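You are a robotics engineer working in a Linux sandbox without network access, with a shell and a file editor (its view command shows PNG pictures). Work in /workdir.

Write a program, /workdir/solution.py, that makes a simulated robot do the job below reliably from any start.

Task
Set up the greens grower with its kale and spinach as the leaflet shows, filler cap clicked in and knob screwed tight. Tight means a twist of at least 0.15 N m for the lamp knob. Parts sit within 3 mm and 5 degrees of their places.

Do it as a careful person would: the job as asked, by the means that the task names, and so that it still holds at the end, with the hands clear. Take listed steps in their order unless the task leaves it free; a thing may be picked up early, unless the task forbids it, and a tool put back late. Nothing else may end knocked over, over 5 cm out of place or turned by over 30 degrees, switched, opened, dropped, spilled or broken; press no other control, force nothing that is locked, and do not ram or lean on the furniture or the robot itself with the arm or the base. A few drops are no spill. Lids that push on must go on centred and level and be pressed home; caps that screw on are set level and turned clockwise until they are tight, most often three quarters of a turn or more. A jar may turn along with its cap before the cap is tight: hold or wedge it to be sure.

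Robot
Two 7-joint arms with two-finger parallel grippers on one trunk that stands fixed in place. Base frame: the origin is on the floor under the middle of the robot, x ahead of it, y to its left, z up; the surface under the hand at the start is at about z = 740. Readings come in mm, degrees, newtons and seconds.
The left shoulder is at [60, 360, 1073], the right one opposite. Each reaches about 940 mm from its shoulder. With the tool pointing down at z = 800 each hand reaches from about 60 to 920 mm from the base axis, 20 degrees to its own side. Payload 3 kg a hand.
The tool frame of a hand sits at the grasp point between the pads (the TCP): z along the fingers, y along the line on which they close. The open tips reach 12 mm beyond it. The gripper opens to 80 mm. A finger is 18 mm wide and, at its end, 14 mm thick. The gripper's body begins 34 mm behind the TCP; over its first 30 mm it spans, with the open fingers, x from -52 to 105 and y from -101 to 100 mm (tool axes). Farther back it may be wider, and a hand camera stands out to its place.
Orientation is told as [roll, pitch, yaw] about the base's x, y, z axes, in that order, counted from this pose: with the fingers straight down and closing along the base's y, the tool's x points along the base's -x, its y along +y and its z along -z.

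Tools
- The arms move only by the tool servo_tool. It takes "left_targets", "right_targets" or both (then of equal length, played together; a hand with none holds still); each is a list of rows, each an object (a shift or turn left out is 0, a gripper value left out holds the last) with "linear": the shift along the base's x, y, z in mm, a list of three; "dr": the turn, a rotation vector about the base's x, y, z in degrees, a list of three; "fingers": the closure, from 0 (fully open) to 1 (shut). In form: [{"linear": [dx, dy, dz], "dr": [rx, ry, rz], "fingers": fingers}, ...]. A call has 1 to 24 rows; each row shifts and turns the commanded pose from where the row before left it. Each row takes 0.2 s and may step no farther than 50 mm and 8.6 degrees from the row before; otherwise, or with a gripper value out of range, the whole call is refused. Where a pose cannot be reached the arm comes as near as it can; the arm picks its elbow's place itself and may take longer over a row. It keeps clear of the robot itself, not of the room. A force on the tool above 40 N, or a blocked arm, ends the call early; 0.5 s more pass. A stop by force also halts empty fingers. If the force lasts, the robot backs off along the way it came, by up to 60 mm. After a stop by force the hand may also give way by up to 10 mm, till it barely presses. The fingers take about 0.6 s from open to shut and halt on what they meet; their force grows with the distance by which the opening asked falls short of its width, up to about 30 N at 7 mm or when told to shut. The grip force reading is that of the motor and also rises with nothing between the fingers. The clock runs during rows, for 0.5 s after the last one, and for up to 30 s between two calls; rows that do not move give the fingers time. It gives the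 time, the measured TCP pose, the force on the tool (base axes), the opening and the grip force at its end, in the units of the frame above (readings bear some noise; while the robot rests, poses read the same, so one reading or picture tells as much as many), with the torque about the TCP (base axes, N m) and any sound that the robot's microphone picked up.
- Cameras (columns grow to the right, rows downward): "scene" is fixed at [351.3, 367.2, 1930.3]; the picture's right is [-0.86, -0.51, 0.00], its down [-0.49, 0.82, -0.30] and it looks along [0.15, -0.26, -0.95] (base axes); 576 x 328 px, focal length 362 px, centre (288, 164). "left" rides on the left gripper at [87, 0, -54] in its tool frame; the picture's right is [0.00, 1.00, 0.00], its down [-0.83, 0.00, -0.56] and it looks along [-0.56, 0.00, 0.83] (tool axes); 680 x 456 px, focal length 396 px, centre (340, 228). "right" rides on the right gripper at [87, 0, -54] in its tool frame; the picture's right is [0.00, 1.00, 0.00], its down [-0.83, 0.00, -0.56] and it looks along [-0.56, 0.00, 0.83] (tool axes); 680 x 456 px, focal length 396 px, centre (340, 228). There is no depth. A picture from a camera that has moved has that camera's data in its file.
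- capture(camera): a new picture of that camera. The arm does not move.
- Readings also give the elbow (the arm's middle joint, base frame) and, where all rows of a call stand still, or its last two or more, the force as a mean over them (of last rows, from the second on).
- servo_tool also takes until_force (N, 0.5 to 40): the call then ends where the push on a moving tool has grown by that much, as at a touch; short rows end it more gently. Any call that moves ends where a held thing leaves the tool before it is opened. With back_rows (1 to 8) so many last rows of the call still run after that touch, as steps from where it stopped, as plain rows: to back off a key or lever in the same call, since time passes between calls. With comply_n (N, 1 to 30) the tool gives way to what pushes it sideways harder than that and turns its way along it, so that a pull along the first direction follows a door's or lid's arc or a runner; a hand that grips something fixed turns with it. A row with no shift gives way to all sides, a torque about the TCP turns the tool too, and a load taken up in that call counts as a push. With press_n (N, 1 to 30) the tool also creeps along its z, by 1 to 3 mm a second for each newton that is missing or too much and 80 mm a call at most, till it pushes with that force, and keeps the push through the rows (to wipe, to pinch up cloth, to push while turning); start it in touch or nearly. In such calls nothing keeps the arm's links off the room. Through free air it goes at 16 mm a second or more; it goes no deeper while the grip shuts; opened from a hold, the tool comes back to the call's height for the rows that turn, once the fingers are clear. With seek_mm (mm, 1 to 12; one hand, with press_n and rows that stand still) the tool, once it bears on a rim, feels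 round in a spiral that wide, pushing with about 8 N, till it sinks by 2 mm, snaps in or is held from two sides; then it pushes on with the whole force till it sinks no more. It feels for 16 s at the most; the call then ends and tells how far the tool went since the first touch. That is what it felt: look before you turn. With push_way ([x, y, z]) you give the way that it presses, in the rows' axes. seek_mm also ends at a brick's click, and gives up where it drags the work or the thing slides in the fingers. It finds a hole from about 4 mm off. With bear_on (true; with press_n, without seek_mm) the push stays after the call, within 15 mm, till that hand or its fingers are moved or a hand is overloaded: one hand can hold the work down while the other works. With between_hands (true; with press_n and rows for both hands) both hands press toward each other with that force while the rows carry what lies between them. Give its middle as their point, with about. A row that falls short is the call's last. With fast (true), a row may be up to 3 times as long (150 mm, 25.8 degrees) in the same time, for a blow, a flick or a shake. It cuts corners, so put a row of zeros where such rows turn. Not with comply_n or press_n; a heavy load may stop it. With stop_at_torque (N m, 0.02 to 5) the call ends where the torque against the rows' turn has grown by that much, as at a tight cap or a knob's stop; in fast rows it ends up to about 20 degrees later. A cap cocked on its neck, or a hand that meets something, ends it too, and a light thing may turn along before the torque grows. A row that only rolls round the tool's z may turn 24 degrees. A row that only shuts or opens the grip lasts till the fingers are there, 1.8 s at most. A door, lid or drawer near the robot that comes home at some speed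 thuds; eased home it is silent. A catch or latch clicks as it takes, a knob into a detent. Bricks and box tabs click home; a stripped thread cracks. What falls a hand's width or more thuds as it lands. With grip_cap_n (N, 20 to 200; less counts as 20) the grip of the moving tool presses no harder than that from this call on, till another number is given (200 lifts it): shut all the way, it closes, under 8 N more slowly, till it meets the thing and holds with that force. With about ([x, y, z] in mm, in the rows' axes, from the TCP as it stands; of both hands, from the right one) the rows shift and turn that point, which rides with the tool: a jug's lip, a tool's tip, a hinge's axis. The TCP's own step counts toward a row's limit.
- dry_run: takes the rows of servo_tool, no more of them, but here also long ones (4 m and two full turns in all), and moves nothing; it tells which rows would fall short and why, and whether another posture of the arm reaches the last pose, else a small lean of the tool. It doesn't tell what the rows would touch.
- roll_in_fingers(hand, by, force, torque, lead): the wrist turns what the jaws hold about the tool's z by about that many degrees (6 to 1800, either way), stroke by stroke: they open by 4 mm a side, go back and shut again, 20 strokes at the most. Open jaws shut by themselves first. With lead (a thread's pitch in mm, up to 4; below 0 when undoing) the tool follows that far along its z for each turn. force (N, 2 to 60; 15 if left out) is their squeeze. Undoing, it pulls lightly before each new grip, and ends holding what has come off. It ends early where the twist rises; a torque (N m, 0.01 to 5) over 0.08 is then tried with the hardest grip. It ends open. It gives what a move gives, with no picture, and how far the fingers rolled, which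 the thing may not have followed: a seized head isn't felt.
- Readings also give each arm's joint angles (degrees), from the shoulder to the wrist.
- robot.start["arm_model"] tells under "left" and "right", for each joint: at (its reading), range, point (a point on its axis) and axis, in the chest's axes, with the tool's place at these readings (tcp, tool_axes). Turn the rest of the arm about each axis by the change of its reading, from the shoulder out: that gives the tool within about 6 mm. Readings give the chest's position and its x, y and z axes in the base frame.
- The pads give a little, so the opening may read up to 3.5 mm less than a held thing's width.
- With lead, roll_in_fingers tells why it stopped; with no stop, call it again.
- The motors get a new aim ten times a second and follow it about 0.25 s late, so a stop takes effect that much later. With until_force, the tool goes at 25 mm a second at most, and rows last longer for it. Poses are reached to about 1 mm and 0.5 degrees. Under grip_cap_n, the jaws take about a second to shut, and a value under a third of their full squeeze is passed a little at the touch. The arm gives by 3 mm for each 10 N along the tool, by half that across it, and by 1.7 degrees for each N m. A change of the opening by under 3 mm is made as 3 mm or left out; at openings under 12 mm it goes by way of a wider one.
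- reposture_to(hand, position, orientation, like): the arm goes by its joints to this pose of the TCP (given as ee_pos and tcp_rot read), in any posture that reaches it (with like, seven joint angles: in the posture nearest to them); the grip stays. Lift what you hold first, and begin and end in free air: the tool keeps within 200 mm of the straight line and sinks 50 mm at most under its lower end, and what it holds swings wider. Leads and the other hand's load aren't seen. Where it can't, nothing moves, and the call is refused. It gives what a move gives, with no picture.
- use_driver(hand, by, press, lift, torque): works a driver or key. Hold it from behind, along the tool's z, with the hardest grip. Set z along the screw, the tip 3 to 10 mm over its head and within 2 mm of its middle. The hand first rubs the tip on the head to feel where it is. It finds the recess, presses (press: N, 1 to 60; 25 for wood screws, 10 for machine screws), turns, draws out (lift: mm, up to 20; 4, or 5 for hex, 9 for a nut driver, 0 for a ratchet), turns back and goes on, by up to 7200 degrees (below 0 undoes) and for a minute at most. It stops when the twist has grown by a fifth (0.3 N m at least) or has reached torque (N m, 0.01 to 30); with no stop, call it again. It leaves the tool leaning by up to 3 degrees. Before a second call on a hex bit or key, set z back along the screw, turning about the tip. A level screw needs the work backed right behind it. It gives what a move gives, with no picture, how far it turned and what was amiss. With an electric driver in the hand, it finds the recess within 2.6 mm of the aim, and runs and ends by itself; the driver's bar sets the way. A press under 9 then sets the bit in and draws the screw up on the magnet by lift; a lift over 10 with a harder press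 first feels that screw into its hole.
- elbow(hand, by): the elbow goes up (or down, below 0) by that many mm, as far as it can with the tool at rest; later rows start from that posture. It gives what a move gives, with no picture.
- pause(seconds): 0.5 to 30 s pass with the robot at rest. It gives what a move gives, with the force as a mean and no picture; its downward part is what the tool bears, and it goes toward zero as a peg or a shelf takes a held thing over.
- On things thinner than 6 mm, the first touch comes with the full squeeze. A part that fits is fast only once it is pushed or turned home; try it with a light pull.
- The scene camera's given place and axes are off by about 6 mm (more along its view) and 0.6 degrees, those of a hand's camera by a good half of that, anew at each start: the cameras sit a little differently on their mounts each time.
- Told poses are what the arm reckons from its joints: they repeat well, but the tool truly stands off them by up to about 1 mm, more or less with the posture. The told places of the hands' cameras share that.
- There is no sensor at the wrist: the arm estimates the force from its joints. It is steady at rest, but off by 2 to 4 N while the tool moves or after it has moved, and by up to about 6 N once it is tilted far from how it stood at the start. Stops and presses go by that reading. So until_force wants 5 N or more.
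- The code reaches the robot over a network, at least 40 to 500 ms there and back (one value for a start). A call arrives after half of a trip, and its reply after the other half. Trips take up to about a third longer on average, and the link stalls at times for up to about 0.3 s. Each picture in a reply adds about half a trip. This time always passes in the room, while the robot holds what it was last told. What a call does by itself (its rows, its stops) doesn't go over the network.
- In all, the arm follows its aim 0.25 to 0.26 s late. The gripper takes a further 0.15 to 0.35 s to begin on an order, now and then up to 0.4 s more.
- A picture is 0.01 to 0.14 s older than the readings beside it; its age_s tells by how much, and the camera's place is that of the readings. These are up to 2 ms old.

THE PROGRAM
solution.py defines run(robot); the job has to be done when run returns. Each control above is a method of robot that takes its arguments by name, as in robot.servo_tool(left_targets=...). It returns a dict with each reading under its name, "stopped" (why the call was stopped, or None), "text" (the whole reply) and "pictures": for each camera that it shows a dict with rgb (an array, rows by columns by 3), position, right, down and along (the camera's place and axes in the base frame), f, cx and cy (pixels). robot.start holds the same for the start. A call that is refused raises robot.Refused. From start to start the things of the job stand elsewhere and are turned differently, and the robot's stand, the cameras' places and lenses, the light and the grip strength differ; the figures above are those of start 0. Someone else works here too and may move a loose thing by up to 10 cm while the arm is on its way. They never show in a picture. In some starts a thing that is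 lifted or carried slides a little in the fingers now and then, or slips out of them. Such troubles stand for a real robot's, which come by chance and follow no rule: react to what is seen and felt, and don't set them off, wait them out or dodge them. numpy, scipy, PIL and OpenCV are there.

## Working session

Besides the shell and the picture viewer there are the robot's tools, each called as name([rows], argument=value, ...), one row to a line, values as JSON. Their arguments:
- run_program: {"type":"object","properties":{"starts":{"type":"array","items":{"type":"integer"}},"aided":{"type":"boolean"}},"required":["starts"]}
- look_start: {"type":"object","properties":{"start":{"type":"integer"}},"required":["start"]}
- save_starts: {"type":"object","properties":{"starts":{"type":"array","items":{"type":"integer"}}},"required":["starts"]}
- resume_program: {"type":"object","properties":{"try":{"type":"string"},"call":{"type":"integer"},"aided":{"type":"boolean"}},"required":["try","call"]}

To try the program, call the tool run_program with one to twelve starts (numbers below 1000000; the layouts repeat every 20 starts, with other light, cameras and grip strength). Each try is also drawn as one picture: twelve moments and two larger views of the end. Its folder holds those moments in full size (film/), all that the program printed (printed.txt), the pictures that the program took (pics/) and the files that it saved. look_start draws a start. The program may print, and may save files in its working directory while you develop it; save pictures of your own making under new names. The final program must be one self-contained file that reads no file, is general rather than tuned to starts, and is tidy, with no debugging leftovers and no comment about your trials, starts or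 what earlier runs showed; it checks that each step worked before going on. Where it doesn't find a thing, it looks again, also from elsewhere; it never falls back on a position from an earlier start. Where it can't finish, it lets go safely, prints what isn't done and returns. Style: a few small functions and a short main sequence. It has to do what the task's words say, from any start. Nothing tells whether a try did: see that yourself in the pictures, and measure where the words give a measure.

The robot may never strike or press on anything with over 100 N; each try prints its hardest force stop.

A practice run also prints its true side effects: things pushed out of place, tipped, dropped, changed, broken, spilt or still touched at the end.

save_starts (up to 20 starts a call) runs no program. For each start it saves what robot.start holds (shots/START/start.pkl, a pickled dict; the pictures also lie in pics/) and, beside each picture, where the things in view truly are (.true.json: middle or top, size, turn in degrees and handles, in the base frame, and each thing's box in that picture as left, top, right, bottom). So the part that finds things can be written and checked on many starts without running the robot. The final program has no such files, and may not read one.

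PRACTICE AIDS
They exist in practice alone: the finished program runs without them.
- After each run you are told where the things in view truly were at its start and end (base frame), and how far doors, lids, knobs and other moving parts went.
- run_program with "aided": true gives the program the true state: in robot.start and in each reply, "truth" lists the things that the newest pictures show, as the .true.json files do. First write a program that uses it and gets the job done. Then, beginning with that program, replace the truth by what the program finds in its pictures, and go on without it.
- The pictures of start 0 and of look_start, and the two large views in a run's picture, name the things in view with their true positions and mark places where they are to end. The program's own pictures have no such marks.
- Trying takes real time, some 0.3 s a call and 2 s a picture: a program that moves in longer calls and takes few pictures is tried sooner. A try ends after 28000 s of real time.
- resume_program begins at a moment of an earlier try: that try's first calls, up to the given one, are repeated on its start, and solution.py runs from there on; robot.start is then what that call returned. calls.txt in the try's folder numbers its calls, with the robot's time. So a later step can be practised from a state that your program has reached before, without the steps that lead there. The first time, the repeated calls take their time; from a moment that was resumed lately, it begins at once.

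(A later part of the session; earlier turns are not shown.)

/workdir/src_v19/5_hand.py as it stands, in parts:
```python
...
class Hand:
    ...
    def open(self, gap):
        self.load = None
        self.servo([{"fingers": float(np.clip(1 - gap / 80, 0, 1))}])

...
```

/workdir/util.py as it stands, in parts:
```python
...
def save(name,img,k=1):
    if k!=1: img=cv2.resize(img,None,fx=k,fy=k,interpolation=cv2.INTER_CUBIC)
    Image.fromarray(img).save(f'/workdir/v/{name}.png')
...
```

```bash
cd /workdir && cat > t1.py <<'E'
from PIL import Image,ImageDraw
import glob
ns=[392,404,406,413,423,425,458,468,470,478,487,489,659,666,673,704,715,717]
W=Image.new('RGB',(1800,1206*1))
for i,n in enumerate(ns[:18]):
    f=glob.glob(f'runs/053_start159/pics/{n:03d}_*.png')[0]
    t=Image.open(f).convert('RGB').resize((360,241));ImageDraw.Draw(t).text((4,2),str(n),fill=(255,0,0));W.paste(t,(360*(i%5),241*(i//5)))
W.crop((0,0,1800,964)).save('v/a.png')
E
python3 t1.py; cat src/7_handling.py src/6_survey.py
```

```text
# ---------------------------------------------------------------- taking and putting down

@dataclass
class Grip:
    top: tuple            # where the tool's centre goes when it comes from above, in the part's frame
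    side: float = None    # the height on its axis at which it is taken when it lies
    yaws: tuple = (0,)    # 0 closes along the part's y
    force: float = 200
    stands: tuple = (0, 14, 27)     # leans from which it rights itself when let go


GRIPS = {
    TANK: Grip((0, -58, 58)), DECK: Grip((0, -34, 14), yaws=(0, 180)), LAMP: Grip((0, 0, 25.5), yaws=(0, 180)),
    PUMP: Grip((0, 0, 35), 22, yaws=(90,)), POST: Grip((0, 0, 152), 128), BASKET: Grip((0, 0, 57), 42, stands=(0,)),
    PLUG: Grip((0, 0, 49), 41, force=20, stands=(0,)), DOME: Grip((0, 0, 16), 20, force=20),
    GAUGE: Grip((0, 0, 70), 64), CAP: Grip((0, 0, 21.5), 17), KNOB: Grip((0, 0, 17), 14)}
SLACK = 10     # how much wider than a part the fingers open


@dataclass
class Plan:
    cost: float = np.inf
    thing: Thing = None
    start: np.ndarray = None     # the thing's pose, turned to suit the grasp
    grasp: np.ndarray = None     # the tool in the thing's frame
    goal: np.ndarray = None      # the thing's pose at the end
    short: float = 0             # how far above the goal the fingers have to let go
    rough: bool = False          # whether the thing may turn as the fingers shut


def alike(shape, T, round_turns=36):
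    """The poses that look the same as T."""
    return [T @ pose(yaw=a) for a in np.arange(0, 360, 360 / (shape.turns or round_turns))]


def width_at(shape, grasp):
    """How wide the shape is between the fingers."""
    x, y, z = apply(inv(grasp), shape.skin).T
    return 2 * abs(y[(abs(x) < 8) & (abs(y) < 40) & (abs(z) < 10)]).max(initial=0)


def underside(thing):
    """The heading, in the thing's own frame, of the side on which it lies."""
    under = heading(-thing.pose[2, :3])
    return round(under / 90) * 90 if thing.shape.turns else under


def grasps_from_above(thing):
    grip = GRIPS[thing.shape]
    return [(shifted(pose(*grip.top, yaw=yaw, pitch=lean), UP * rise) @ DOWN, 3 * abs(lean))
            for lean, rise in ((0, 0), (14, 1.5), (-14, 1.5), (26, 2.5), (-26, 2.5)) for yaw in grip.yaws]


def grasps_from_the_side(thing):
    """Grasps with the fingers closing level across a thing that doesn't stand upright."""
    shape, slope = thing.shape, tilt(thing.pose)
    side = pose(z=GRIPS[shape].side if slope < 125 else shape.middle[2], yaw=underside(thing))
    return [(shifted(side @ pose(pitch=-lean), thing.pose[2, :3] * rise) @ pose(yaw=yaw) @ DOWN,
             abs(lean - slope / 2) + 0.4 * rise ** (2 if shape.turns else 3))
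            for lean in slope - np.array([54, 45, 34, 24, 12, 0, -20])
            for rise in (2.5, 5, 7.5, 10, 12.5) for yaw in (0, 180)]


def rough_grasps(thing):
    """Grasps from every side, which squeeze the thing square but serve to carry it clear."""
    middle = apply(thing.pose, thing.shape.solids[0].middle)
    for yaw, lean in itertools.product(range(0, 360, 15), ((0, 0), (0, 25), (0, -25), (15, 0), (-15, 0))):
        tool = pose(*middle, *lean, yaw) @ DOWN
        width = width_at(thing.shape, inv(thing.pose) @ tool)
        for rise in (3, 8, 14, 21):
            grasp = inv(thing.pose) @ shifted(tool, UP * rise)
            held = width_at(thing.shape, grasp)
            if held < 60 and (thing.shape.turns or held > 0.97 * width):
                yield grasp, 3 * held + 2 * rise + length(lean)


def ways_to_hold(thing, rough):
    """The thing's like poses, and grasps in its frame with how awkward they are, the best first."""
    shape, starts = thing.shape, alike(thing.shape, thing.pose)
    if rough:
        starts, grasps = [thing.pose], rough_grasps(thing)
    elif thing.lying and GRIPS[shape].side:
        starts, grasps = [T for T in starts if length(T[2] - thing.pose[2]) < 0.15], grasps_from_the_side(thing)
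    else:
        grasps = grasps_from_above(thing)
    grasps = [(grasp, awkward) for grasp, awkward in grasps
              if shape.distance(apply(grasp, HAND_SKIN)).min() > 4 and width_at(shape, grasp) > 9]
    return starts, sorted(grasps, key=lambda pair: pair[1])


def plan(hand, thing, goals, shorts=(0,), level=False, rough=False):
    """The handiest way to take the thing to one of the goals; with level, only with the tool along its axis."""
    best, skylines = Plan(), hand.scene.skylines([thing])
    starts, grasps = ways_to_hold(thing, rough)
    for grasp, awkward in grasps:
        if awkward >= best.cost or level and grasp[2, 2] > -0.99:
            break
        gap = width_at(thing.shape, grasp) + SLACK
        take = awkward + hand.costs([T @ grasp for T in starts], gap, skylines)
        for short in shorts:
            if take.min() + short < best.cost:
                put = short + hand.costs([shifted(T, UP * short) @ grasp for T in goals], gap, skylines,
                                         Thing(thing.shape, inv(grasp)))
                if take.min() + put.min() < best.cost:
                    best = Plan(take.min() + put.min(), thing, starts[take.argmin()], grasp,
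                                goals[put.argmin()], short, rough)
    return best


def see_part(hand, thing):
    """Measures a loose thing from close by; one that isn't there is struck off."""
    view, wobble = hand.look(), 0.2 if tilt(thing.pose) < 3 else 2
    fit([thing], [view], (4, 4, 0.6, wobble, wobble, 4), hand.scene.things, reaches=(12, 8, 5, 3, 2))
    if thing.support < max(0.45, 0.65 - colour_share(thing, [view], others=hand.scene.things) / 2):
        hand.scene.strike_off(thing)
        raise Mishap(f"the {thing.shape.name} is not where it was")
    before, thing.pose = thing.pose, right_way_round(thing, [view])
    if thing.pose is not before:
        raise Mishap(f"the {thing.shape.name} lies another way round")
    if thing.shape is PLUG:
        before, thing.greenness = thing.greenness, greenness(thing, [view]) + thing.greenness / 4
        if before * thing.greenness < 0:
            raise Mishap("the plug is of the other kind")


def release(hand, rise=40):
    hand.open(hand.width + SLACK)
    hand.lift(rise, step=15)


def seize(hand, thing, grasp, rough=False):
    """Comes down on the thing, looking at it on the way, and shuts the fingers on it."""
    over = shifted(thing.pose @ grasp, UP * 60)
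    hand.travel(over)
    hand.width = width_at(thing.shape, grasp)
    hand.open(hand.width + SLACK)
    hand.go(over)
    see_part(hand, thing)
    goal = thing.pose @ grasp
    hand.go(shifted(goal, UP * 30))
    if hand.move(goal, step=6, until_force=8):
        if hand.pose[2, 3] > goal[2, 3] + 4:
            hand.shun(goal)
            raise Mishap(f"the fingers touched something above the {thing.shape.name}")
        hand.lift(2)
    hand.shut(GRIPS[thing.shape].force)
    if not (8 if rough else max(hand.width - 5, 1.5)) < hand.gap < hand.width + 2.5:
        hand.shun(goal)
        hand.scene.strike_off(thing)
        release(hand)
        raise Mishap(f"the fingers missed the {thing.shape.name}")
    hand.width = hand.gap


def pick(hand, way):
    thing = way.thing
    thing.pose = way.start
    seize(hand, thing, way.grasp, way.rough)
    held = inv(hand.pose) @ thing.pose
    held[1, 3] -= apply(held, way.grasp[:3, 3])[1]
    hand.scene.strike_off(thing)
    hand.load, hand.source = Thing(thing.shape, held, greenness=thing.greenness), thing.pose
    hand.lift(30, step=12)


def see_load(hand, views):
    """Measures how the load sits in the fingers, in which it may have slid or turned."""
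    shape, tool, best = hand.load.shape, hand.pose, (0.35, hand.pose @ hand.load.pose)
    droop = 2 if shape in (DECK, LAMP) else 0.5
    slips = [(slid, 0) for slid in (0, 3, 7, 11, 15)] + list(itertools.product((0, 6, 12), (-8, 8, -18, 18)))
    for slid, turned in slips:
        load = Thing(shape, shifted(tool @ pose(pitch=turned) @ hand.load.pose, -UP * slid))
        deep = 2.5 if slid or turned else 0.3 * len(views) ** 2
        doubt = (2.5, 1, deep, droop, 5, 1) if turned else (1.5, 1, deep, droop, 0.5 * len(views), 0.7)
        fit([load], views, doubt, hand.scene.grower, reaches=(12, 8, 5, 3.5), axes=tool[:3, :3])
        rating = load.support - 0.1 * bool(slid or turned) - 0.1 * bool(turned)
        if rating > best[0]:
            best = rating, load.pose
            note("SLID?", shape.name, slid, turned, round(rating, 2)) if slid or turned else 0
        if best[0] > 0.8:
            break
    hand.load.pose = inv(tool) @ best[1]
    return Thing(shape, best[1])


def tool_for(hand, goal):
    """The tool pose that puts the load at the goal."""
    return goal @ inv(hand.load.pose)


def put_down(hand, goal):
    hand.travel(tool_for(hand, goal))
    if tilt(hand.load.pose) > 150:
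        see_load(hand, [hand.look()])
    hand.go(shifted(tool_for(hand, goal), UP * 25))
    hand.move(shifted(tool_for(hand, goal), -UP), step=4, until_force=5)
    thing = Thing(hand.load.shape, goal, greenness=hand.load.greenness)
    hand.scene.loose.append(thing)
    release(hand)
    return thing


def free_spots(hand, thing, owner, room):
    """Roomy spots, away from the thing and the table's edge, that both this hand and the thing's owner reach."""
    away, inland = length(MAP - thing.middle[:2]), room_in(hand.scene.wood | hand.scene.mat | hand.scene.leaflet)
    handy = np.minimum(room, thing.shape.size / 2 + 90) + np.minimum(inland, 200) / 2
    handy -= abs(length(MAP - owner.shoulder[:2]) - 560) / 5 + away / 50
    handy[(room < 40) | (away < 50) | (abs(length(MAP - hand.shoulder[:2]) - 570) > 190)] = -np.inf
    for _ in range(6):
        if handy.max() > -np.inf:
            spot = MAP[np.unravel_index(handy.argmax(), handy.shape)]
            handy[length(MAP - spot) < 90] = -np.inf
            yield spot


def serves(purpose, thing, place):
    """Whether the purpose, which plans for a thing, finds a way once the thing lies at that place."""
    before, thing.pose = thing.pose, place
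    cost = purpose(thing).cost
    thing.pose = before
    return cost < 250


def ways_aside(hand, thing, owner, lean, rough):
    """Plans that lay the thing on the table at that lean, a lying one with its top towards its owner."""
    rest, room = resting(thing.shape, lean, underside(thing), TABLE), room_in(hand.scene.bare([thing]))
    for spot in free_spots(hand, thing, owner, room):
        yaws = heading(owner.shoulder[:2] - spot) + (np.arange(-60, 61, 20) if lean > 45 else np.arange(0, 360, 20))
        goals = [pose(*spot, yaw=yaw) @ rest for yaw in yaws]
        goals = [T for T in goals if room[cells(apply(T, thing.shape.skin))].min() > 12]
        for _ in range(4):
            if not goals or (way := plan(hand, thing, goals, (0, 3), rough=rough)).cost == np.inf:
                break
            yield way
            goals = [T for T in goals if length(turn_between(T, way.goal)) > 25]


def set_aside(thing, owner, purpose=None):
    """Stands the thing up on a free spot, or else lays it there; tells whether either hand could."""
    if thing.shape in (GAUGE, POST):
        leans = [max(thing.shape.leans)]
    elif tilt(thing.pose) > 125:
        leans = [90, 105]
    else:
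        leans = GRIPS[thing.shape].stands + (90,) * int(thing.lying)
    manners = [(lean, False) for lean in leans] + [(tilt(thing.pose) * thing.lying, True)]
    for hand, manner in itertools.product((owner, owner.other), manners):
        for way in ways_aside(hand, thing, owner, *manner):
            if not purpose or serves(purpose, thing, levelled(way.goal) if manner[0] < 45 else way.goal):
                note("aside", hand.side, thing.shape.name, round(tilt(thing.pose)), "to", manner, way.goal[:2, 3], bool(purpose))
                pick(hand, way)
                laid = put_down(hand, shifted(way.goal, UP * way.short))
                hand.scene.strike_off(laid)
                inspect(owner, laid)
                return True
    return False


def make_way(hand, thing, purpose):
    """Puts the thing where it serves the purpose; else moves it, or a neighbour that hems it in."""
    near = [t for t in hand.scene.loose if length(t.middle - thing.middle) < 60 + t.shape.size / 2]
    near.sort(key=lambda t: length(t.middle - thing.middle))
    return set_aside(thing, hand, purpose) or any(
        set_aside(t, hand if t.shape in KIT[hand.side] else hand.other) for t in near)


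# ---------------------------------------------------------------- looking over the table

KIT = {"left": Counter({DECK: 1, POST: 1, LAMP: 1}),
       "right": Counter({PUMP: 1, BASKET: 4, PLUG: 4, DOME: 4, GAUGE: 1, CAP: 1, KNOB: 1})}
ZONE = {"left": ((280, -220), (940, 760), 0), "right": ((240, -620), (980, 320), 0)}
WHOLE_TABLE = ((170, -620), (980, 800), 0)
LEDGES = (14, 62, 76, 92, 114, 201, 216)     # heights at which a part may come to lie on the grower
# Rounds of sights: the point looked at, the camera's distance, and the tool's yaw and pitch.
SIGHTS = {
    "left": [[(640, 400, 450, 0, 10), (640, 100, 440, 0, 15), (400, 120, 420, 0, 22),
              (640, 200, 440, -90, 8), (640, 350, 440, 80, 8)],
             [(600, 560, 400, 20, 10), (560, 450, 400, -70, 10), (700, 520, 380, 70, 15), (520, 250, 420, 0, 0),
              (380, 450, 420, 100, 10), (380, 400, 420, -120, 10)]],
    "right": [[(500, -210, 430, 0, 15), (720, -210, 400, 0, 22), (600, -100, 430, -90, 8),
               (600, -290, 430, 90, 8), (740, -240, 380, -60, 0), (740, -200, 380, 60, 0)],
              [(560, 20, 400, 30, 10), (700, -440, 380, -20, 10), (480, -400, 400, 60, 5),
               (760, -20, 380, 0, 0), (400, -100, 400, -60, 5), (450, 150, 400, 40, 10),
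               (340, -200, 420, 120, 10)]]}


def view_from(hand, goal):
    """A list with the view from that tool pose; it is empty if the arm doesn't get there."""
    try:
        hand.travel(goal)
    except Mishap:
        return []
    if hand.gap < 70:
        hand.open(80)
    return [hand.look()]


def views_of(hand, sights):
    goals = [hand.eyeing([x, y, TABLE + 30], *rest) for x, y, *rest in sights]
    return [view for goal, cost in zip(goals, hand.postures(goals)[1]) if cost < np.inf
            for view in view_from(hand, goal)]


def views_around(hand, point, count=3, distance=290, pitch=0, hindrance=lambda goal: 0):
    """So many views of the point from different sides, as far as they are within reach."""
    yaws, leans = grid_in((0, 0), (345, 30), 15).T
    goals, views = [hand.eyeing(point, distance, yaw, pitch - lean) for yaw, lean in zip(yaws, leans)], []
    cost = hand.postures(goals)[1] + [hindrance(goal) for goal in goals] + 8 * leans
    while len(views) < count and cost.min() < np.inf:
        best = cost.argmin()
        taken = view_from(hand, goals[best])
        cost[np.cos(np.radians(yaws - yaws[best])) > (0.3 if taken else 0.9)] = np.inf
        views += taken
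    return views


def watch(hand, point):
    """Two views by the other hand's camera of what this hand holds over the point."""
    body = [(hand.pose, solid) for solid in HAND_BODY + fingers(hand.gap)]
    arm = np.linspace(hand.pose[:3, 3], apply(hand.pose, [0, 0, -400]), 5)

    def hindrance(goal):
        room = length(arm - apply(goal, [0, 0, -120])).min()
        if room < 170 or hidden(point, apply(goal, LENS), body, 10)[0]:
            return np.inf
        return 5 * max(0, 330 - room) + length(goal[:3, 3] - hand.other.shoulder) / 10

    views = views_around(hand.other, point, 2, 400, -8, hindrance)
    for view in views:
        view.screens += body
    hand.other.park()
    return views


def borne_out(thing, views, others):
    """Whether the views agree that the thing is where it is thought to be."""
    showing = [view for view in views if view.shows(thing.middle)]
    if len(showing) < 2:
        return True
    seen, others = Thing(thing.shape, thing.pose), [t for t in others if t is not thing]
    fit([seen], showing, (1.5, 1.5, 0.5, 0.5, 0.5, 2), others, reaches=(5, 3, 2))
    return merit(seen, showing, others) > 0.25


def inspect(hand, thing):
    """Looks from close by for a thing that may lie any way up, and adds it to the scene if it is there."""
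    scene = hand.scene

    def hindrance(goal):
        return 200 * hidden(thing.middle, apply(goal, LENS), bodies_of(scene.things))[0]

    views = views_around(hand, thing.middle, pitch=8, hindrance=hindrance)
    if len(views) < 3:
        views += views_around(hand.other, thing.middle, pitch=8, hindrance=hindrance)
    zones = [zone_around(thing.middle, 20 + thing.shape.size / 2, max(0, thing.bottom - MAT))]
    found = find_fallen(scene, {thing.shape: 1}, views, zones, (3, 5 if thing.shape.size > 150 else 20), scene.least)
    scene.loose += found
    note("inspect", brief(thing), [brief(t, views) for t in found])


def missing(hand):
    return KIT[hand.side] - Counter(t.shape for t in hand.scene.things)


def take_stock(hand, views, rounds_done):
    """Looks for this hand's missing parts, wherever they may have fallen, in more and more views."""
    scene = hand.scene
    rounds = [(eye, sights) for eye in (hand, hand.other) for sights in SIGHTS[eye.side]]
    ledges = [zone_around(scene.base.middle, 170, rise) for rise in LEDGES
              if TABLE + rise < max(t.top for t in scene.grower) + 5]
    for eye, sights in [(hand, [])] + rounds[rounds_done:]:
        if not missing(hand):
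            scene.least = 0.36
            return
        views = views + (views_of(eye, sights) if sights else [])
        scene.chart(views)
        wanted = {shape: count + 1 for shape, count in missing(hand).items()}
        found = find_fallen(scene, wanted, views, [scene.on_table(WHOLE_TABLE)] + ledges, (6, 3), scene.least - 0.06)
        note("stock", [brief(t, views) for t in found])
        for thing in found:
            if thing.shape in missing(hand):
                inspect(hand, thing)
    scene.least = max(0.2, scene.least - 0.05)


def add_parts(hand, views):
    """Adds those of this hand's parts that the views show laid out."""
    scene = hand.scene
    for least in (0.62, 0.35):
        scene.chart(views)
        found = find(missing(hand), scene.past_leaflet(views), scene.on_table(ZONE[hand.side]), scene.things, least)
        note("parts", [brief(t, views) for t in found])
        scene.loose += found
    scene.chart(views)


def calibrate(things, views):
    """Corrects the camera by the tank on the table and the deck on its mat."""
    for thing in things:
        thing.pose = levelled(thing.pose, TABLE if thing.shape is TANK else MAT + 12)
    fit(things, views, (8, 8, 0.1, 0.1, 0.1, 5), things, reaches=(14, 10, 8, 6, 4, 3, 2, 2), calibrate=True)


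def survey_left(hand):
    """Finds the tank and the large parts, and corrects the left camera by them."""
    scene, views = hand.scene, []
    for sights in SIGHTS["left"]:
        views += views_of(hand, sights)
        for _ in range(2):
            found = find({TANK: 1, DECK: 1}, views, ZONE["left"])
            calibrate(found, views)
        if len(found) == 2:
            break
    else:
        raise Mishap("the tank and the deck are not both in sight")
    tank, deck = sorted(found, key=lambda t: t.shape is DECK)
    views += views_around(hand, tank.middle)
    centre(tank, views, [deck])
    calibrate(found, views)
    scene.grower, scene.loose = [tank], [deck]
    add_parts(hand, views)
    note("left mount", hand.mount.round(2), tank.pose[:3, 3].round(1), round(heading(tank.pose[:3, 0])), tank.support)
    return views


def survey_right(hand):
    """Corrects the right camera by the tank, and finds the small parts."""
    scene = hand.scene
    views = views_around(hand, scene.base.middle) + views_of(hand, SIGHTS["right"][0])
    calibrate([scene.base], views)
    if scene.base.support < 0.6:
        hand.mount[:] = 0
        calibrate([scene.base], find_grower(hand) + views)
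    add_parts(hand, views)
    note("right mount", hand.mount.round(2), scene.base.pose[:3, 3].round(1), scene.base.support)
    return views


def see_grower(scene, views, doubt, load=None):
    """Measures the grower where it is thought to be; False if the views show that it isn't there."""
    base = scene.base
    seen = Thing(base.shape, levelled(base.pose, TABLE if base.shape is TANK else TABLE + 75))
    others = [t for t in scene.things if t.shape is not TANK and t is not base] + ([load] if load else [])
    fit([seen], views, (doubt, doubt, 0.5, 0.1, 0.1, doubt / 2), others, reaches=(12, 8, 5, 3, 2))
    moved = length(seen.middle - base.middle)
    if seen.support > 0.5:
        scene.shift_grower(seen.pose @ inv(base.pose))
    return seen.support > 0.5 or seen.edges < 25 or seen.support > 0.35 and moved < 1.5


def see_fitted(scene, thing, views, load=None):
    """Measures a part of the grower within the play that it has there; tells whether it is there."""
    play = {POST: (1, 1, 0.4, 0.6, 0.6, 0.1), LAMP: (2, 2, 0.6, 1, 1, 2)}
    seen = Thing(thing.shape, thing.pose)
    others = [t for t in scene.things if t is not thing] + ([load] if load else [])
    fit([seen], views, play.get(thing.shape, (1, 1, 0.4, 0.05, 0.05, 0.5)), others, reaches=(10, 7, 5, 3, 2))
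    if seen.support > 0.5:
        thing.pose = seen.pose
    return seen.support > 0.5


def find_grower(hand):
    """Looks at the grower from two sides, and searches for it if it has been moved; returns the views."""
    scene, base = hand.scene, hand.scene.base
    views = views_around(hand, base.middle, 2, 300)
    for distance, pitch in ((420, 10), (460, 0)):
        if see_grower(scene, views, 4):
            break
        views += views_around(hand, base.middle, 3, distance, pitch)
        for found in find({base.shape: 1}, views, zone_around(base.middle, 240, base.bottom - TABLE)):
            if found.support > 0.5:
                scene.shift_grower(levelled(found.pose, base.pose[2, 3]) @ inv(base.pose))
    return views
```

View /workdir/v/a.png

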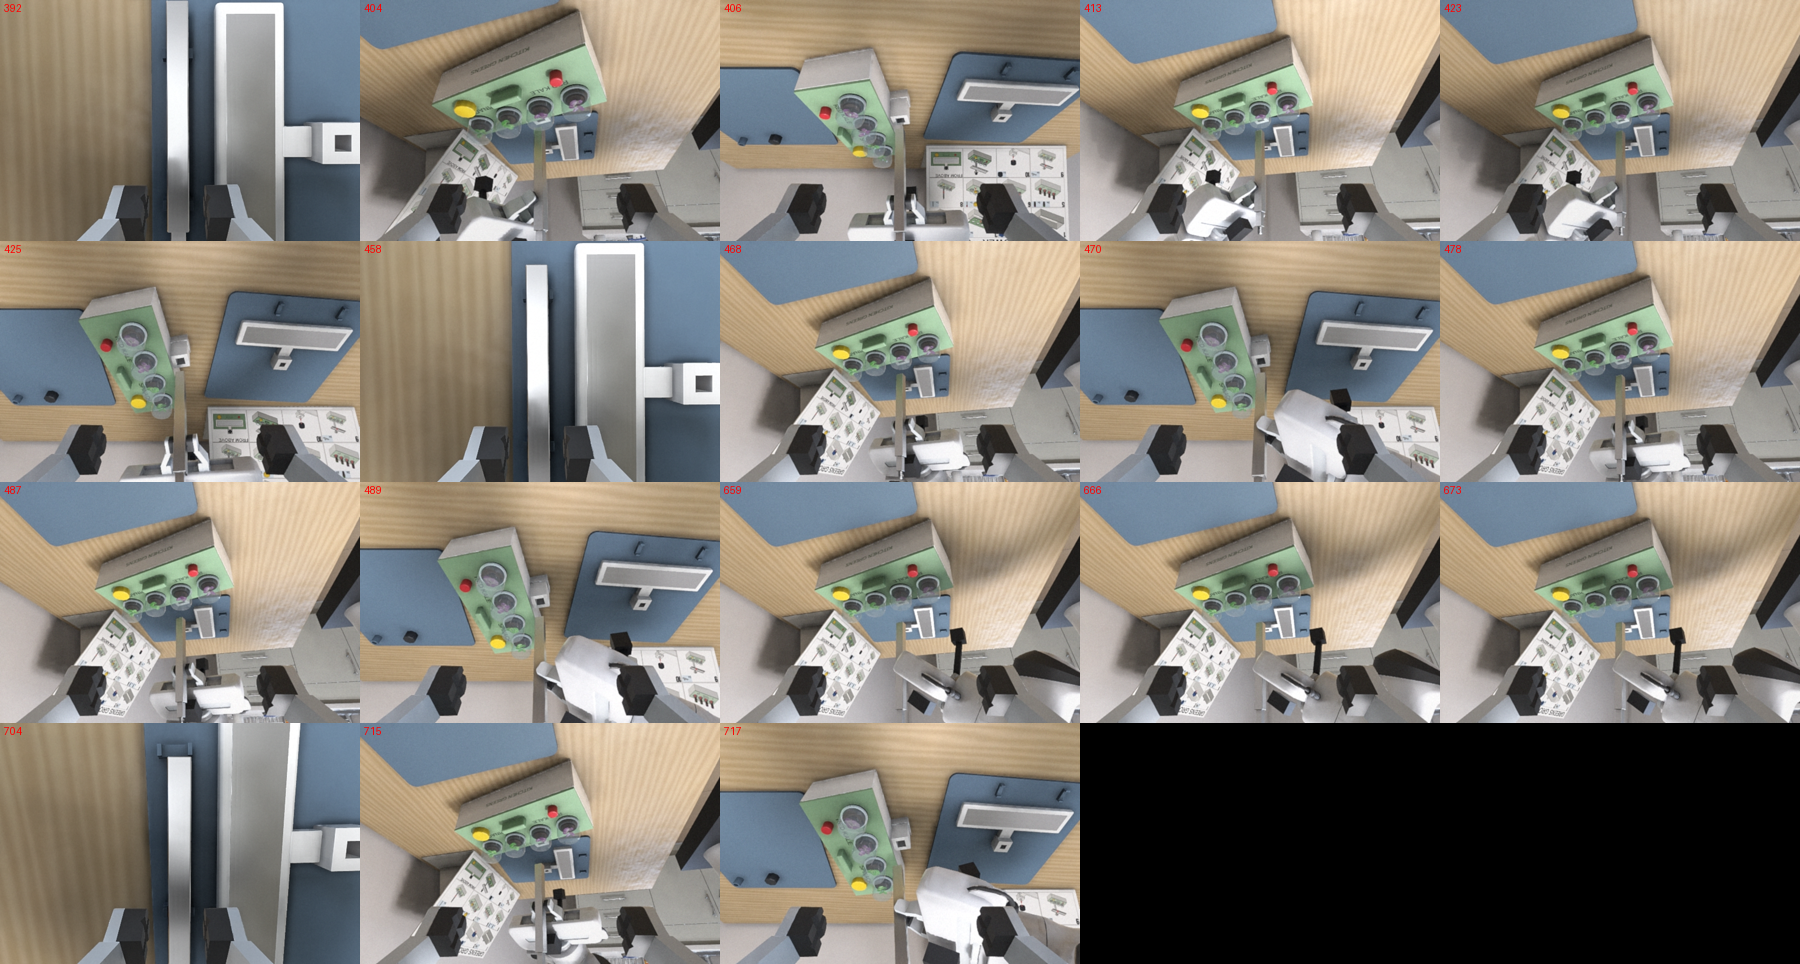

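run_program(starts=[160,161,162,163,164,165])

```text
start 160: the program ran to its end; ended at 1031 s after 453 calls; force stops 0; side effects: none; picture: runs/054_start160/film.png
truly, at the start (base frame, mm): grower tank middle [565.0, 81.0, 775.0], turned 164.0 degrees; water pump middle [762.0, -115.0, 771.0], turned -111.0 degrees; planting deck middle [722.0, 421.0, 765.0], turned -85.0 degrees; net basket middle [543.0, -132.0, 774.0], turned -90.0 degrees; kale plug middle [662.0, -82.0, 765.0], turned 172.0 degrees; clear dome middle [678.0, -142.0, 767.0], turned -126.0 degrees; net basket middle [564.0, -215.0, 774.0], turned 15.0 degrees; kale plug middle [617.0, -132.0, 773.0], turned -90.0 degrees; clear dome middle [696.0, -213.0, 767.0], turned -76.0 degrees; net basket middle [543.0, -276.0, 774.0], turned -90.0 degrees; spinach plug middle [713.0, -364.0, 773.0], turned 5.0 degrees; clear dome middle [674.0, -311.0, 767.0], turned 99.0 degrees; net basket middle [350.0, -187.0, 766.0], turned -85.0 degrees; spinach plug middle [620.0, -171.0, 773.0], turned -93.0 degrees; clear dome middle [818.0, -327.0, 764.0], turned -176.0 degrees; water gauge middle [763.0, -348.0, 784.0], turned -90.0 degrees
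truly, at the end (base frame, mm): grower tank middle [565.0, 81.0, 775.0], turned 164.0 degrees; planting deck middle [570.0, 99.0, 820.0], turned 164.0 degrees; net basket middle [595.0, 73.0, 801.0], turned -74.0 degrees; clear dome middle [596.0, 73.0, 837.0], turned 150.0 degrees; net basket middle [536.0, 91.0, 801.0], turned 38.0 degrees; kale plug middle [595.0, 74.0, 804.0], turned -123.0 degrees; clear dome middle [537.0, 91.0, 837.0], turned -61.0 degrees; clear dome middle [652.0, 57.0, 837.0], turned 113.0 degrees; spinach plug middle [536.0, 91.0, 804.0], turned -68.0 degrees; clear dome middle [479.0, 107.0, 837.0], turned -151.0 degrees; water gauge middle [656.0, 108.0, 795.0], turned -26.0 degrees; lamp post middle [548.0, 26.0, 863.0], turned 74.0 degrees; lamp hood middle [558.0, 63.0, 941.0], turned 163.0 degrees; lamp knob middle [547.0, 28.0, 964.0], turned -144.0 degrees; slate blue board middle [637.0, 413.0, 749.0], turned -85.0 degrees
Trying the post again, as the post is not where it was.

start 161: the program ran to its end; ended at 977 s after 502 calls; force stops 0; side effects: none; picture: runs/054_start161/film.png
truly, at the start (base frame, mm): grower tank middle [570.0, 8.0, 775.0], turned 177.0 degrees; water pump middle [726.0, -159.0, 771.0], turned -93.0 degrees; planting deck middle [679.0, 342.0, 765.0], turned -94.0 degrees; net basket middle [493.0, -182.0, 774.0], turned -90.0 degrees; kale plug middle [544.0, -315.0, 773.0], turned 11.0 degrees; clear dome middle [641.0, -182.0, 767.0], turned -90.0 degrees; net basket middle [493.0, -254.0, 774.0], turned -90.0 degrees; kale plug middle [578.0, -133.0, 765.0], turned -118.0 degrees; clear dome middle [641.0, -254.0, 767.0], turned -90.0 degrees; net basket middle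 [493.0, -326.0, 774.0], turned -90.0 degrees; spinach plug middle [494.0, -462.0, 751.0], turned 157.0 degrees; clear dome middle [641.0, -326.0, 767.0], turned -90.0 degrees; net basket middle [412.0, -253.0, 766.0], turned 133.0 degrees; spinach plug middle [567.0, -254.0, 773.0], turned -90.0 degrees; clear dome middle [599.0, -397.0, 767.0], turned 57.0 degrees; water gauge middle [713.0, -398.0, 784.0], turned -90.0 degrees
truly, at the end (base frame, mm): grower tank middle [570.0, 8.0, 775.0], turned 177.0 degrees; planting deck middle [572.0, 26.0, 820.0], turned 177.0 degrees; kale plug middle [660.0, 3.0, 804.0], turned 45.0 degrees; clear dome middle [600.0, 6.0, 837.0], turned -95.0 degrees; net basket middle [601.0, 6.0, 801.0], turned -65.0 degrees; kale plug middle [601.0, 6.0, 804.0], turned -101.0 degrees; clear dome middle [541.0, 10.0, 837.0], turned -95.0 degrees; net basket middle [540.0, 10.0, 801.0], turned -71.0 degrees; clear dome middle [481.0, 14.0, 837.0], turned -54.0 degrees; net basket middle [481.0, 14.0, 801.0], turned 147.0 degrees; spinach plug middle [540.0, 11.0, 804.0], turned -61.0 degrees; clear dome middle [660.0, 3.0, 837.0], turned 72.0 degrees; lamp post middle [566.0, -50.0, 863.0], turned -3.0 degrees; lamp hood middle [568.0, -11.0, 941.0], turned 175.0 degrees; filler cap middle [494.0, 64.0, 818.0], turned -24.0 degrees; lamp knob middle [565.0, -48.0, 964.0], turned -67.0 degrees
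Trying the basket again, as the basket is not where it was.

start 162: the program ran to its end; ended at 945 s after 453 calls; force stops 0; side effects: none; picture: runs/054_start162/film.png
truly, at the start (base frame, mm): grower tank middle [581.0, 153.0, 775.0], turned -159.0 degrees; water pump middle [713.0, -32.0, 771.0], turned -90.0 degrees; planting deck middle [674.0, 437.0, 765.0], turned -91.0 degrees; net basket middle [493.0, -32.0, 774.0], turned -90.0 degrees; kale plug middle [704.0, -204.0, 773.0], turned -179.0 degrees; clear dome middle [641.0, -32.0, 767.0], turned -90.0 degrees; net basket middle [493.0, -104.0, 774.0], turned -90.0 degrees; kale plug middle [561.0, -1.0, 773.0], turned -4.0 degrees; clear dome middle [641.0, -104.0, 767.0], turned -90.0 degrees; net basket middle [493.0, -176.0, 774.0], turned -90.0 degrees; spinach plug middle [749.0, -274.0, 773.0], turned 89.0 degrees; clear dome middle [641.0, -176.0, 767.0], turned -90.0 degrees; net basket middle [460.0, -264.0, 774.0], turned -25.0 degrees; spinach plug middle [578.0, -62.0, 773.0], turned 27.0 degrees; clear dome middle [581.0, -251.0, 767.0], turned -107.0 degrees; water gauge middle [713.0, -248.0, 784.0], turned -90.0 degrees
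truly, at the end (base frame, mm): grower tank middle [523.0, 134.0, 775.0], turned -158.0 degrees; planting deck middle [517.0, 152.0, 820.0], turned -158.0 degrees; net basket middle [551.0, 146.0, 801.0], turned -70.0 degrees; kale plug middle [551.0, 145.0, 804.0], turned -109.0 degrees; clear dome middle [550.0, 146.0, 837.0], turned -127.0 degrees; net basket middle [607.0, 168.0, 801.0], turned -73.0 degrees; kale plug middle [607.0, 168.0, 804.0], turned -2.0 degrees; clear dome middle [496.0, 124.0, 837.0], turned -90.0 degrees; net basket middle [495.0, 124.0, 801.0], turned -67.0 degrees; spinach plug middle [495.0, 123.0, 804.0], turned 122.0 degrees; clear dome middle [441.0, 102.0, 837.0], turned -58.0 degrees; net basket middle [441.0, 102.0, 801.0], turned 6.0 degrees; spinach plug middle [441.0, 102.0, 804.0], turned 30.0 degrees; clear dome middle [608.0, 168.0, 837.0], turned -55.0 degrees; water gauge middle [579.0, 213.0, 795.0], turned 2.0 degrees; lamp post middle [545.0, 80.0, 863.0], turned -158.0 degrees

start 163: the program ran to its end; ended at 1202 s after 609 calls; force stops 0; side effects: none; picture: runs/054_start163/film.png
truly, at the start (base frame, mm): grower tank middle [803.0, 97.0, 775.0], turned -179.0 degrees; water pump middle [813.0, -82.0, 771.0], turned -90.0 degrees; planting deck middle [784.0, 420.0, 765.0], turned -90.0 degrees; net basket middle [593.0, -82.0, 774.0], turned -90.0 degrees; kale plug middle [667.0, -226.0, 773.0], turned -90.0 degrees; clear dome middle [734.0, -38.0, 766.0], turned -59.0 degrees; net basket middle [593.0, -154.0, 774.0], turned -90.0 degrees; kale plug middle [659.0, -76.0, 773.0], turned -30.0 degrees; clear dome middle [748.0, -130.0, 767.0], turned 127.0 degrees;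 net basket middle [609.0, -219.0, 774.0], turned 98.0 degrees; spinach plug middle [660.0, -278.0, 773.0], turned 48.0 degrees; clear dome middle [741.0, -226.0, 767.0], turned -90.0 degrees; net basket middle [560.0, -326.0, 774.0], turned 19.0 degrees; spinach plug middle [667.0, -154.0, 773.0], turned -90.0 degrees; clear dome middle [628.0, -347.0, 764.0], turned -108.0 degrees; water gauge middle [813.0, -298.0, 784.0], turned -90.0 degrees
truly, at the end (base frame, mm): grower tank middle [589.0, 62.0, 775.0], turned -170.0 degrees; planting deck middle [587.0, 79.0, 820.0], turned -170.0 degrees; net basket middle [679.0, 77.0, 801.0], turned -85.0 degrees; kale plug middle [620.0, 66.0, 804.0], turned -86.0 degrees; clear dome middle [502.0, 46.0, 837.0], turned -109.0 degrees; net basket middle [502.0, 45.0, 801.0], turned -49.0 degrees; kale plug middle [679.0, 77.0, 804.0], turned -21.0 degrees; clear dome middle [678.0, 77.0, 837.0], turned 137.0 degrees; net basket middle [560.0, 56.0, 801.0], turned 109.0 degrees; spinach plug middle [560.0, 56.0, 804.0], turned 70.0 degrees; clear dome middle [620.0, 67.0, 837.0], turned -51.0 degrees; net basket middle [620.0, 66.0, 801.0], turned 66.0 degrees; spinach plug middle [502.0, 45.0, 804.0], turned -57.0 degrees; clear dome middle [560.0, 56.0, 837.0], turned -27.0 degrees; water gauge middle [660.0, 126.0, 795.0], turned -9.0 degrees; lamp post middle [599.0, 4.0, 863.0], turned 10.0 degrees
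Looking at the tank again, as the tank is not where it was.
Trying the basket again, as the basket slipped out.
Trying the basket again, as the basket is not where it was.
Trying the post again, as the post is not where it was.

start 164: the program ran to its end; ended at 927 s after 501 calls; force stops 0; side effects: none; picture: runs/054_start164/film.png
truly, at the start (base frame, mm): grower tank middle [584.0, 53.0, 775.0], turned -8.0 degrees; water pump middle [763.0, -132.0, 771.0], turned -90.0 degrees; planting deck middle [733.0, 405.0, 765.0], turned -93.0 degrees; net basket middle [543.0, -132.0, 774.0], turned -90.0 degrees; kale plug middle [637.0, -135.0, 773.0], turned -55.0 degrees; clear dome middle [691.0, -132.0, 767.0], turned -90.0 degrees; net basket middle [543.0, -204.0, 774.0], turned -90.0 degrees; kale plug middle [624.0, -198.0, 773.0], turned -136.0 degrees; clear dome middle [691.0, -204.0, 767.0], turned -90.0 degrees; net basket middle [542.0, -296.0, 774.0], turned -115.0 degrees; spinach plug middle [626.0, -379.0, 773.0], turned -104.0 degrees; clear dome middle [691.0, -276.0, 767.0], turned -90.0 degrees; net basket middle [508.0, -375.0, 774.0], turned 156.0 degrees; spinach plug middle [639.0, -320.0, 773.0], turned -115.0 degrees; clear dome middle [686.0, -379.0, 767.0], turned -59.0 degrees; water gauge middle [763.0, -348.0, 784.0], turned -90.0 degrees
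truly, at the end (base frame, mm): grower tank middle [584.0, 53.0, 775.0], turned -8.0 degrees; planting deck middle [582.0, 36.0, 820.0], turned -8.0 degrees; net basket middle [615.0, 49.0, 801.0], turned -78.0 degrees; kale plug middle [496.0, 67.0, 804.0], turned -25.0 degrees; clear dome middle [675.0, 41.0, 837.0], turned -147.0 degrees; net basket middle [496.0, 67.0, 801.0], turned -58.0 degrees; kale plug middle [555.0, 59.0, 804.0], turned -120.0 degrees; clear dome middle [556.0, 58.0, 837.0], turned -99.0 degrees; net basket middle [556.0, 58.0, 801.0], turned -95.0 degrees; spinach plug middle [675.0, 41.0, 804.0], turned -61.0 degrees; clear dome middle [615.0, 49.0, 837.0], turned -70.0 degrees; net basket middle [674.0, 41.0, 801.0], turned -179.0 degrees; spinach plug middle [614.0, 50.0, 804.0], turned -93.0 degrees; clear dome middle [496.0, 66.0, 837.0], turned -28.0 degrees; lamp post middle [592.0, 111.0, 863.0], turned -98.0 degrees; lamp hood middle [585.0, 73.0, 941.0], turned -9.0 degrees
Trying the spinach plug again, as the plug slipped out.
Trying the spinach plug again, as the plug slipped out.

start 165: the program ran to its end; ended at 903 s after 467 calls; force stops 0; side effects: none; picture: runs/054_start165/film.png
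truly, at the start (base frame, mm): grower tank middle [693.0, 100.0, 775.0], turned -17.0 degrees; water pump middle [813.0, -82.0, 771.0], turned -90.0 degrees; planting deck middle [774.0, 429.0, 765.0], turned -90.0 degrees; net basket middle [615.0, -84.0, 774.0], turned 166.0 degrees; kale plug middle [667.0, -226.0, 773.0], turned -90.0 degrees; clear dome middle [741.0, -82.0, 767.0], turned -90.0 degrees; net basket middle [593.0, -154.0, 774.0], turned -90.0 degrees; kale plug middle [669.0, -92.0, 773.0], turned 96.0 degrees; clear dome middle [741.0, -154.0, 767.0], turned -90.0 degrees; net basket middle [593.0, -226.0, 774.0], turned -90.0 degrees; spinach plug middle [653.0, -345.0, 765.0], turned 146.0 degrees; clear dome middle [741.0, -226.0, 767.0], turned -90.0 degrees; net basket middle [482.0, -260.0, 766.0], turned 66.0 degrees; spinach plug middle [648.0, -166.0, 773.0], turned 158.0 degrees; clear dome middle [740.0, -324.0, 767.0], turned 174.0 degrees; water gauge middle [813.0, -298.0, 784.0], turned -90.0 degrees
truly, at the end (base frame, mm): grower tank middle [610.0, 80.0, 775.0], turned -6.0 degrees; planting deck middle [609.0, 63.0, 820.0], turned -6.0 degrees; net basket middle [580.0, 83.0, 801.0], turned 170.0 degrees; clear dome middle [699.0, 70.0, 837.0], turned -129.0 degrees; kale plug middle [580.0, 84.0, 804.0], turned 107.0 degrees; clear dome middle [580.0, 83.0, 837.0], turned -154.0 degrees; net basket middle [641.0, 77.0, 801.0], turned -67.0 degrees; spinach plug middle [641.0, 78.0, 804.0], turned 178.0 degrees; clear dome middle [641.0, 77.0, 837.0], turned -68.0 degrees; net basket middle [700.0, 70.0, 801.0], turned 87.0 degrees; spinach plug middle [699.0, 71.0, 804.0], turned 171.0 degrees; clear dome middle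 [521.0, 90.0, 837.0], turned -152.0 degrees; lamp post middle [616.0, 138.0, 863.0], turned -96.0 degrees; lamp hood middle [612.0, 99.0, 941.0], turned -7.0 degrees; lamp knob middle [616.0, 136.0, 964.0], turned -80.0 degrees
Trying the post again, as the post is not where it was.
```

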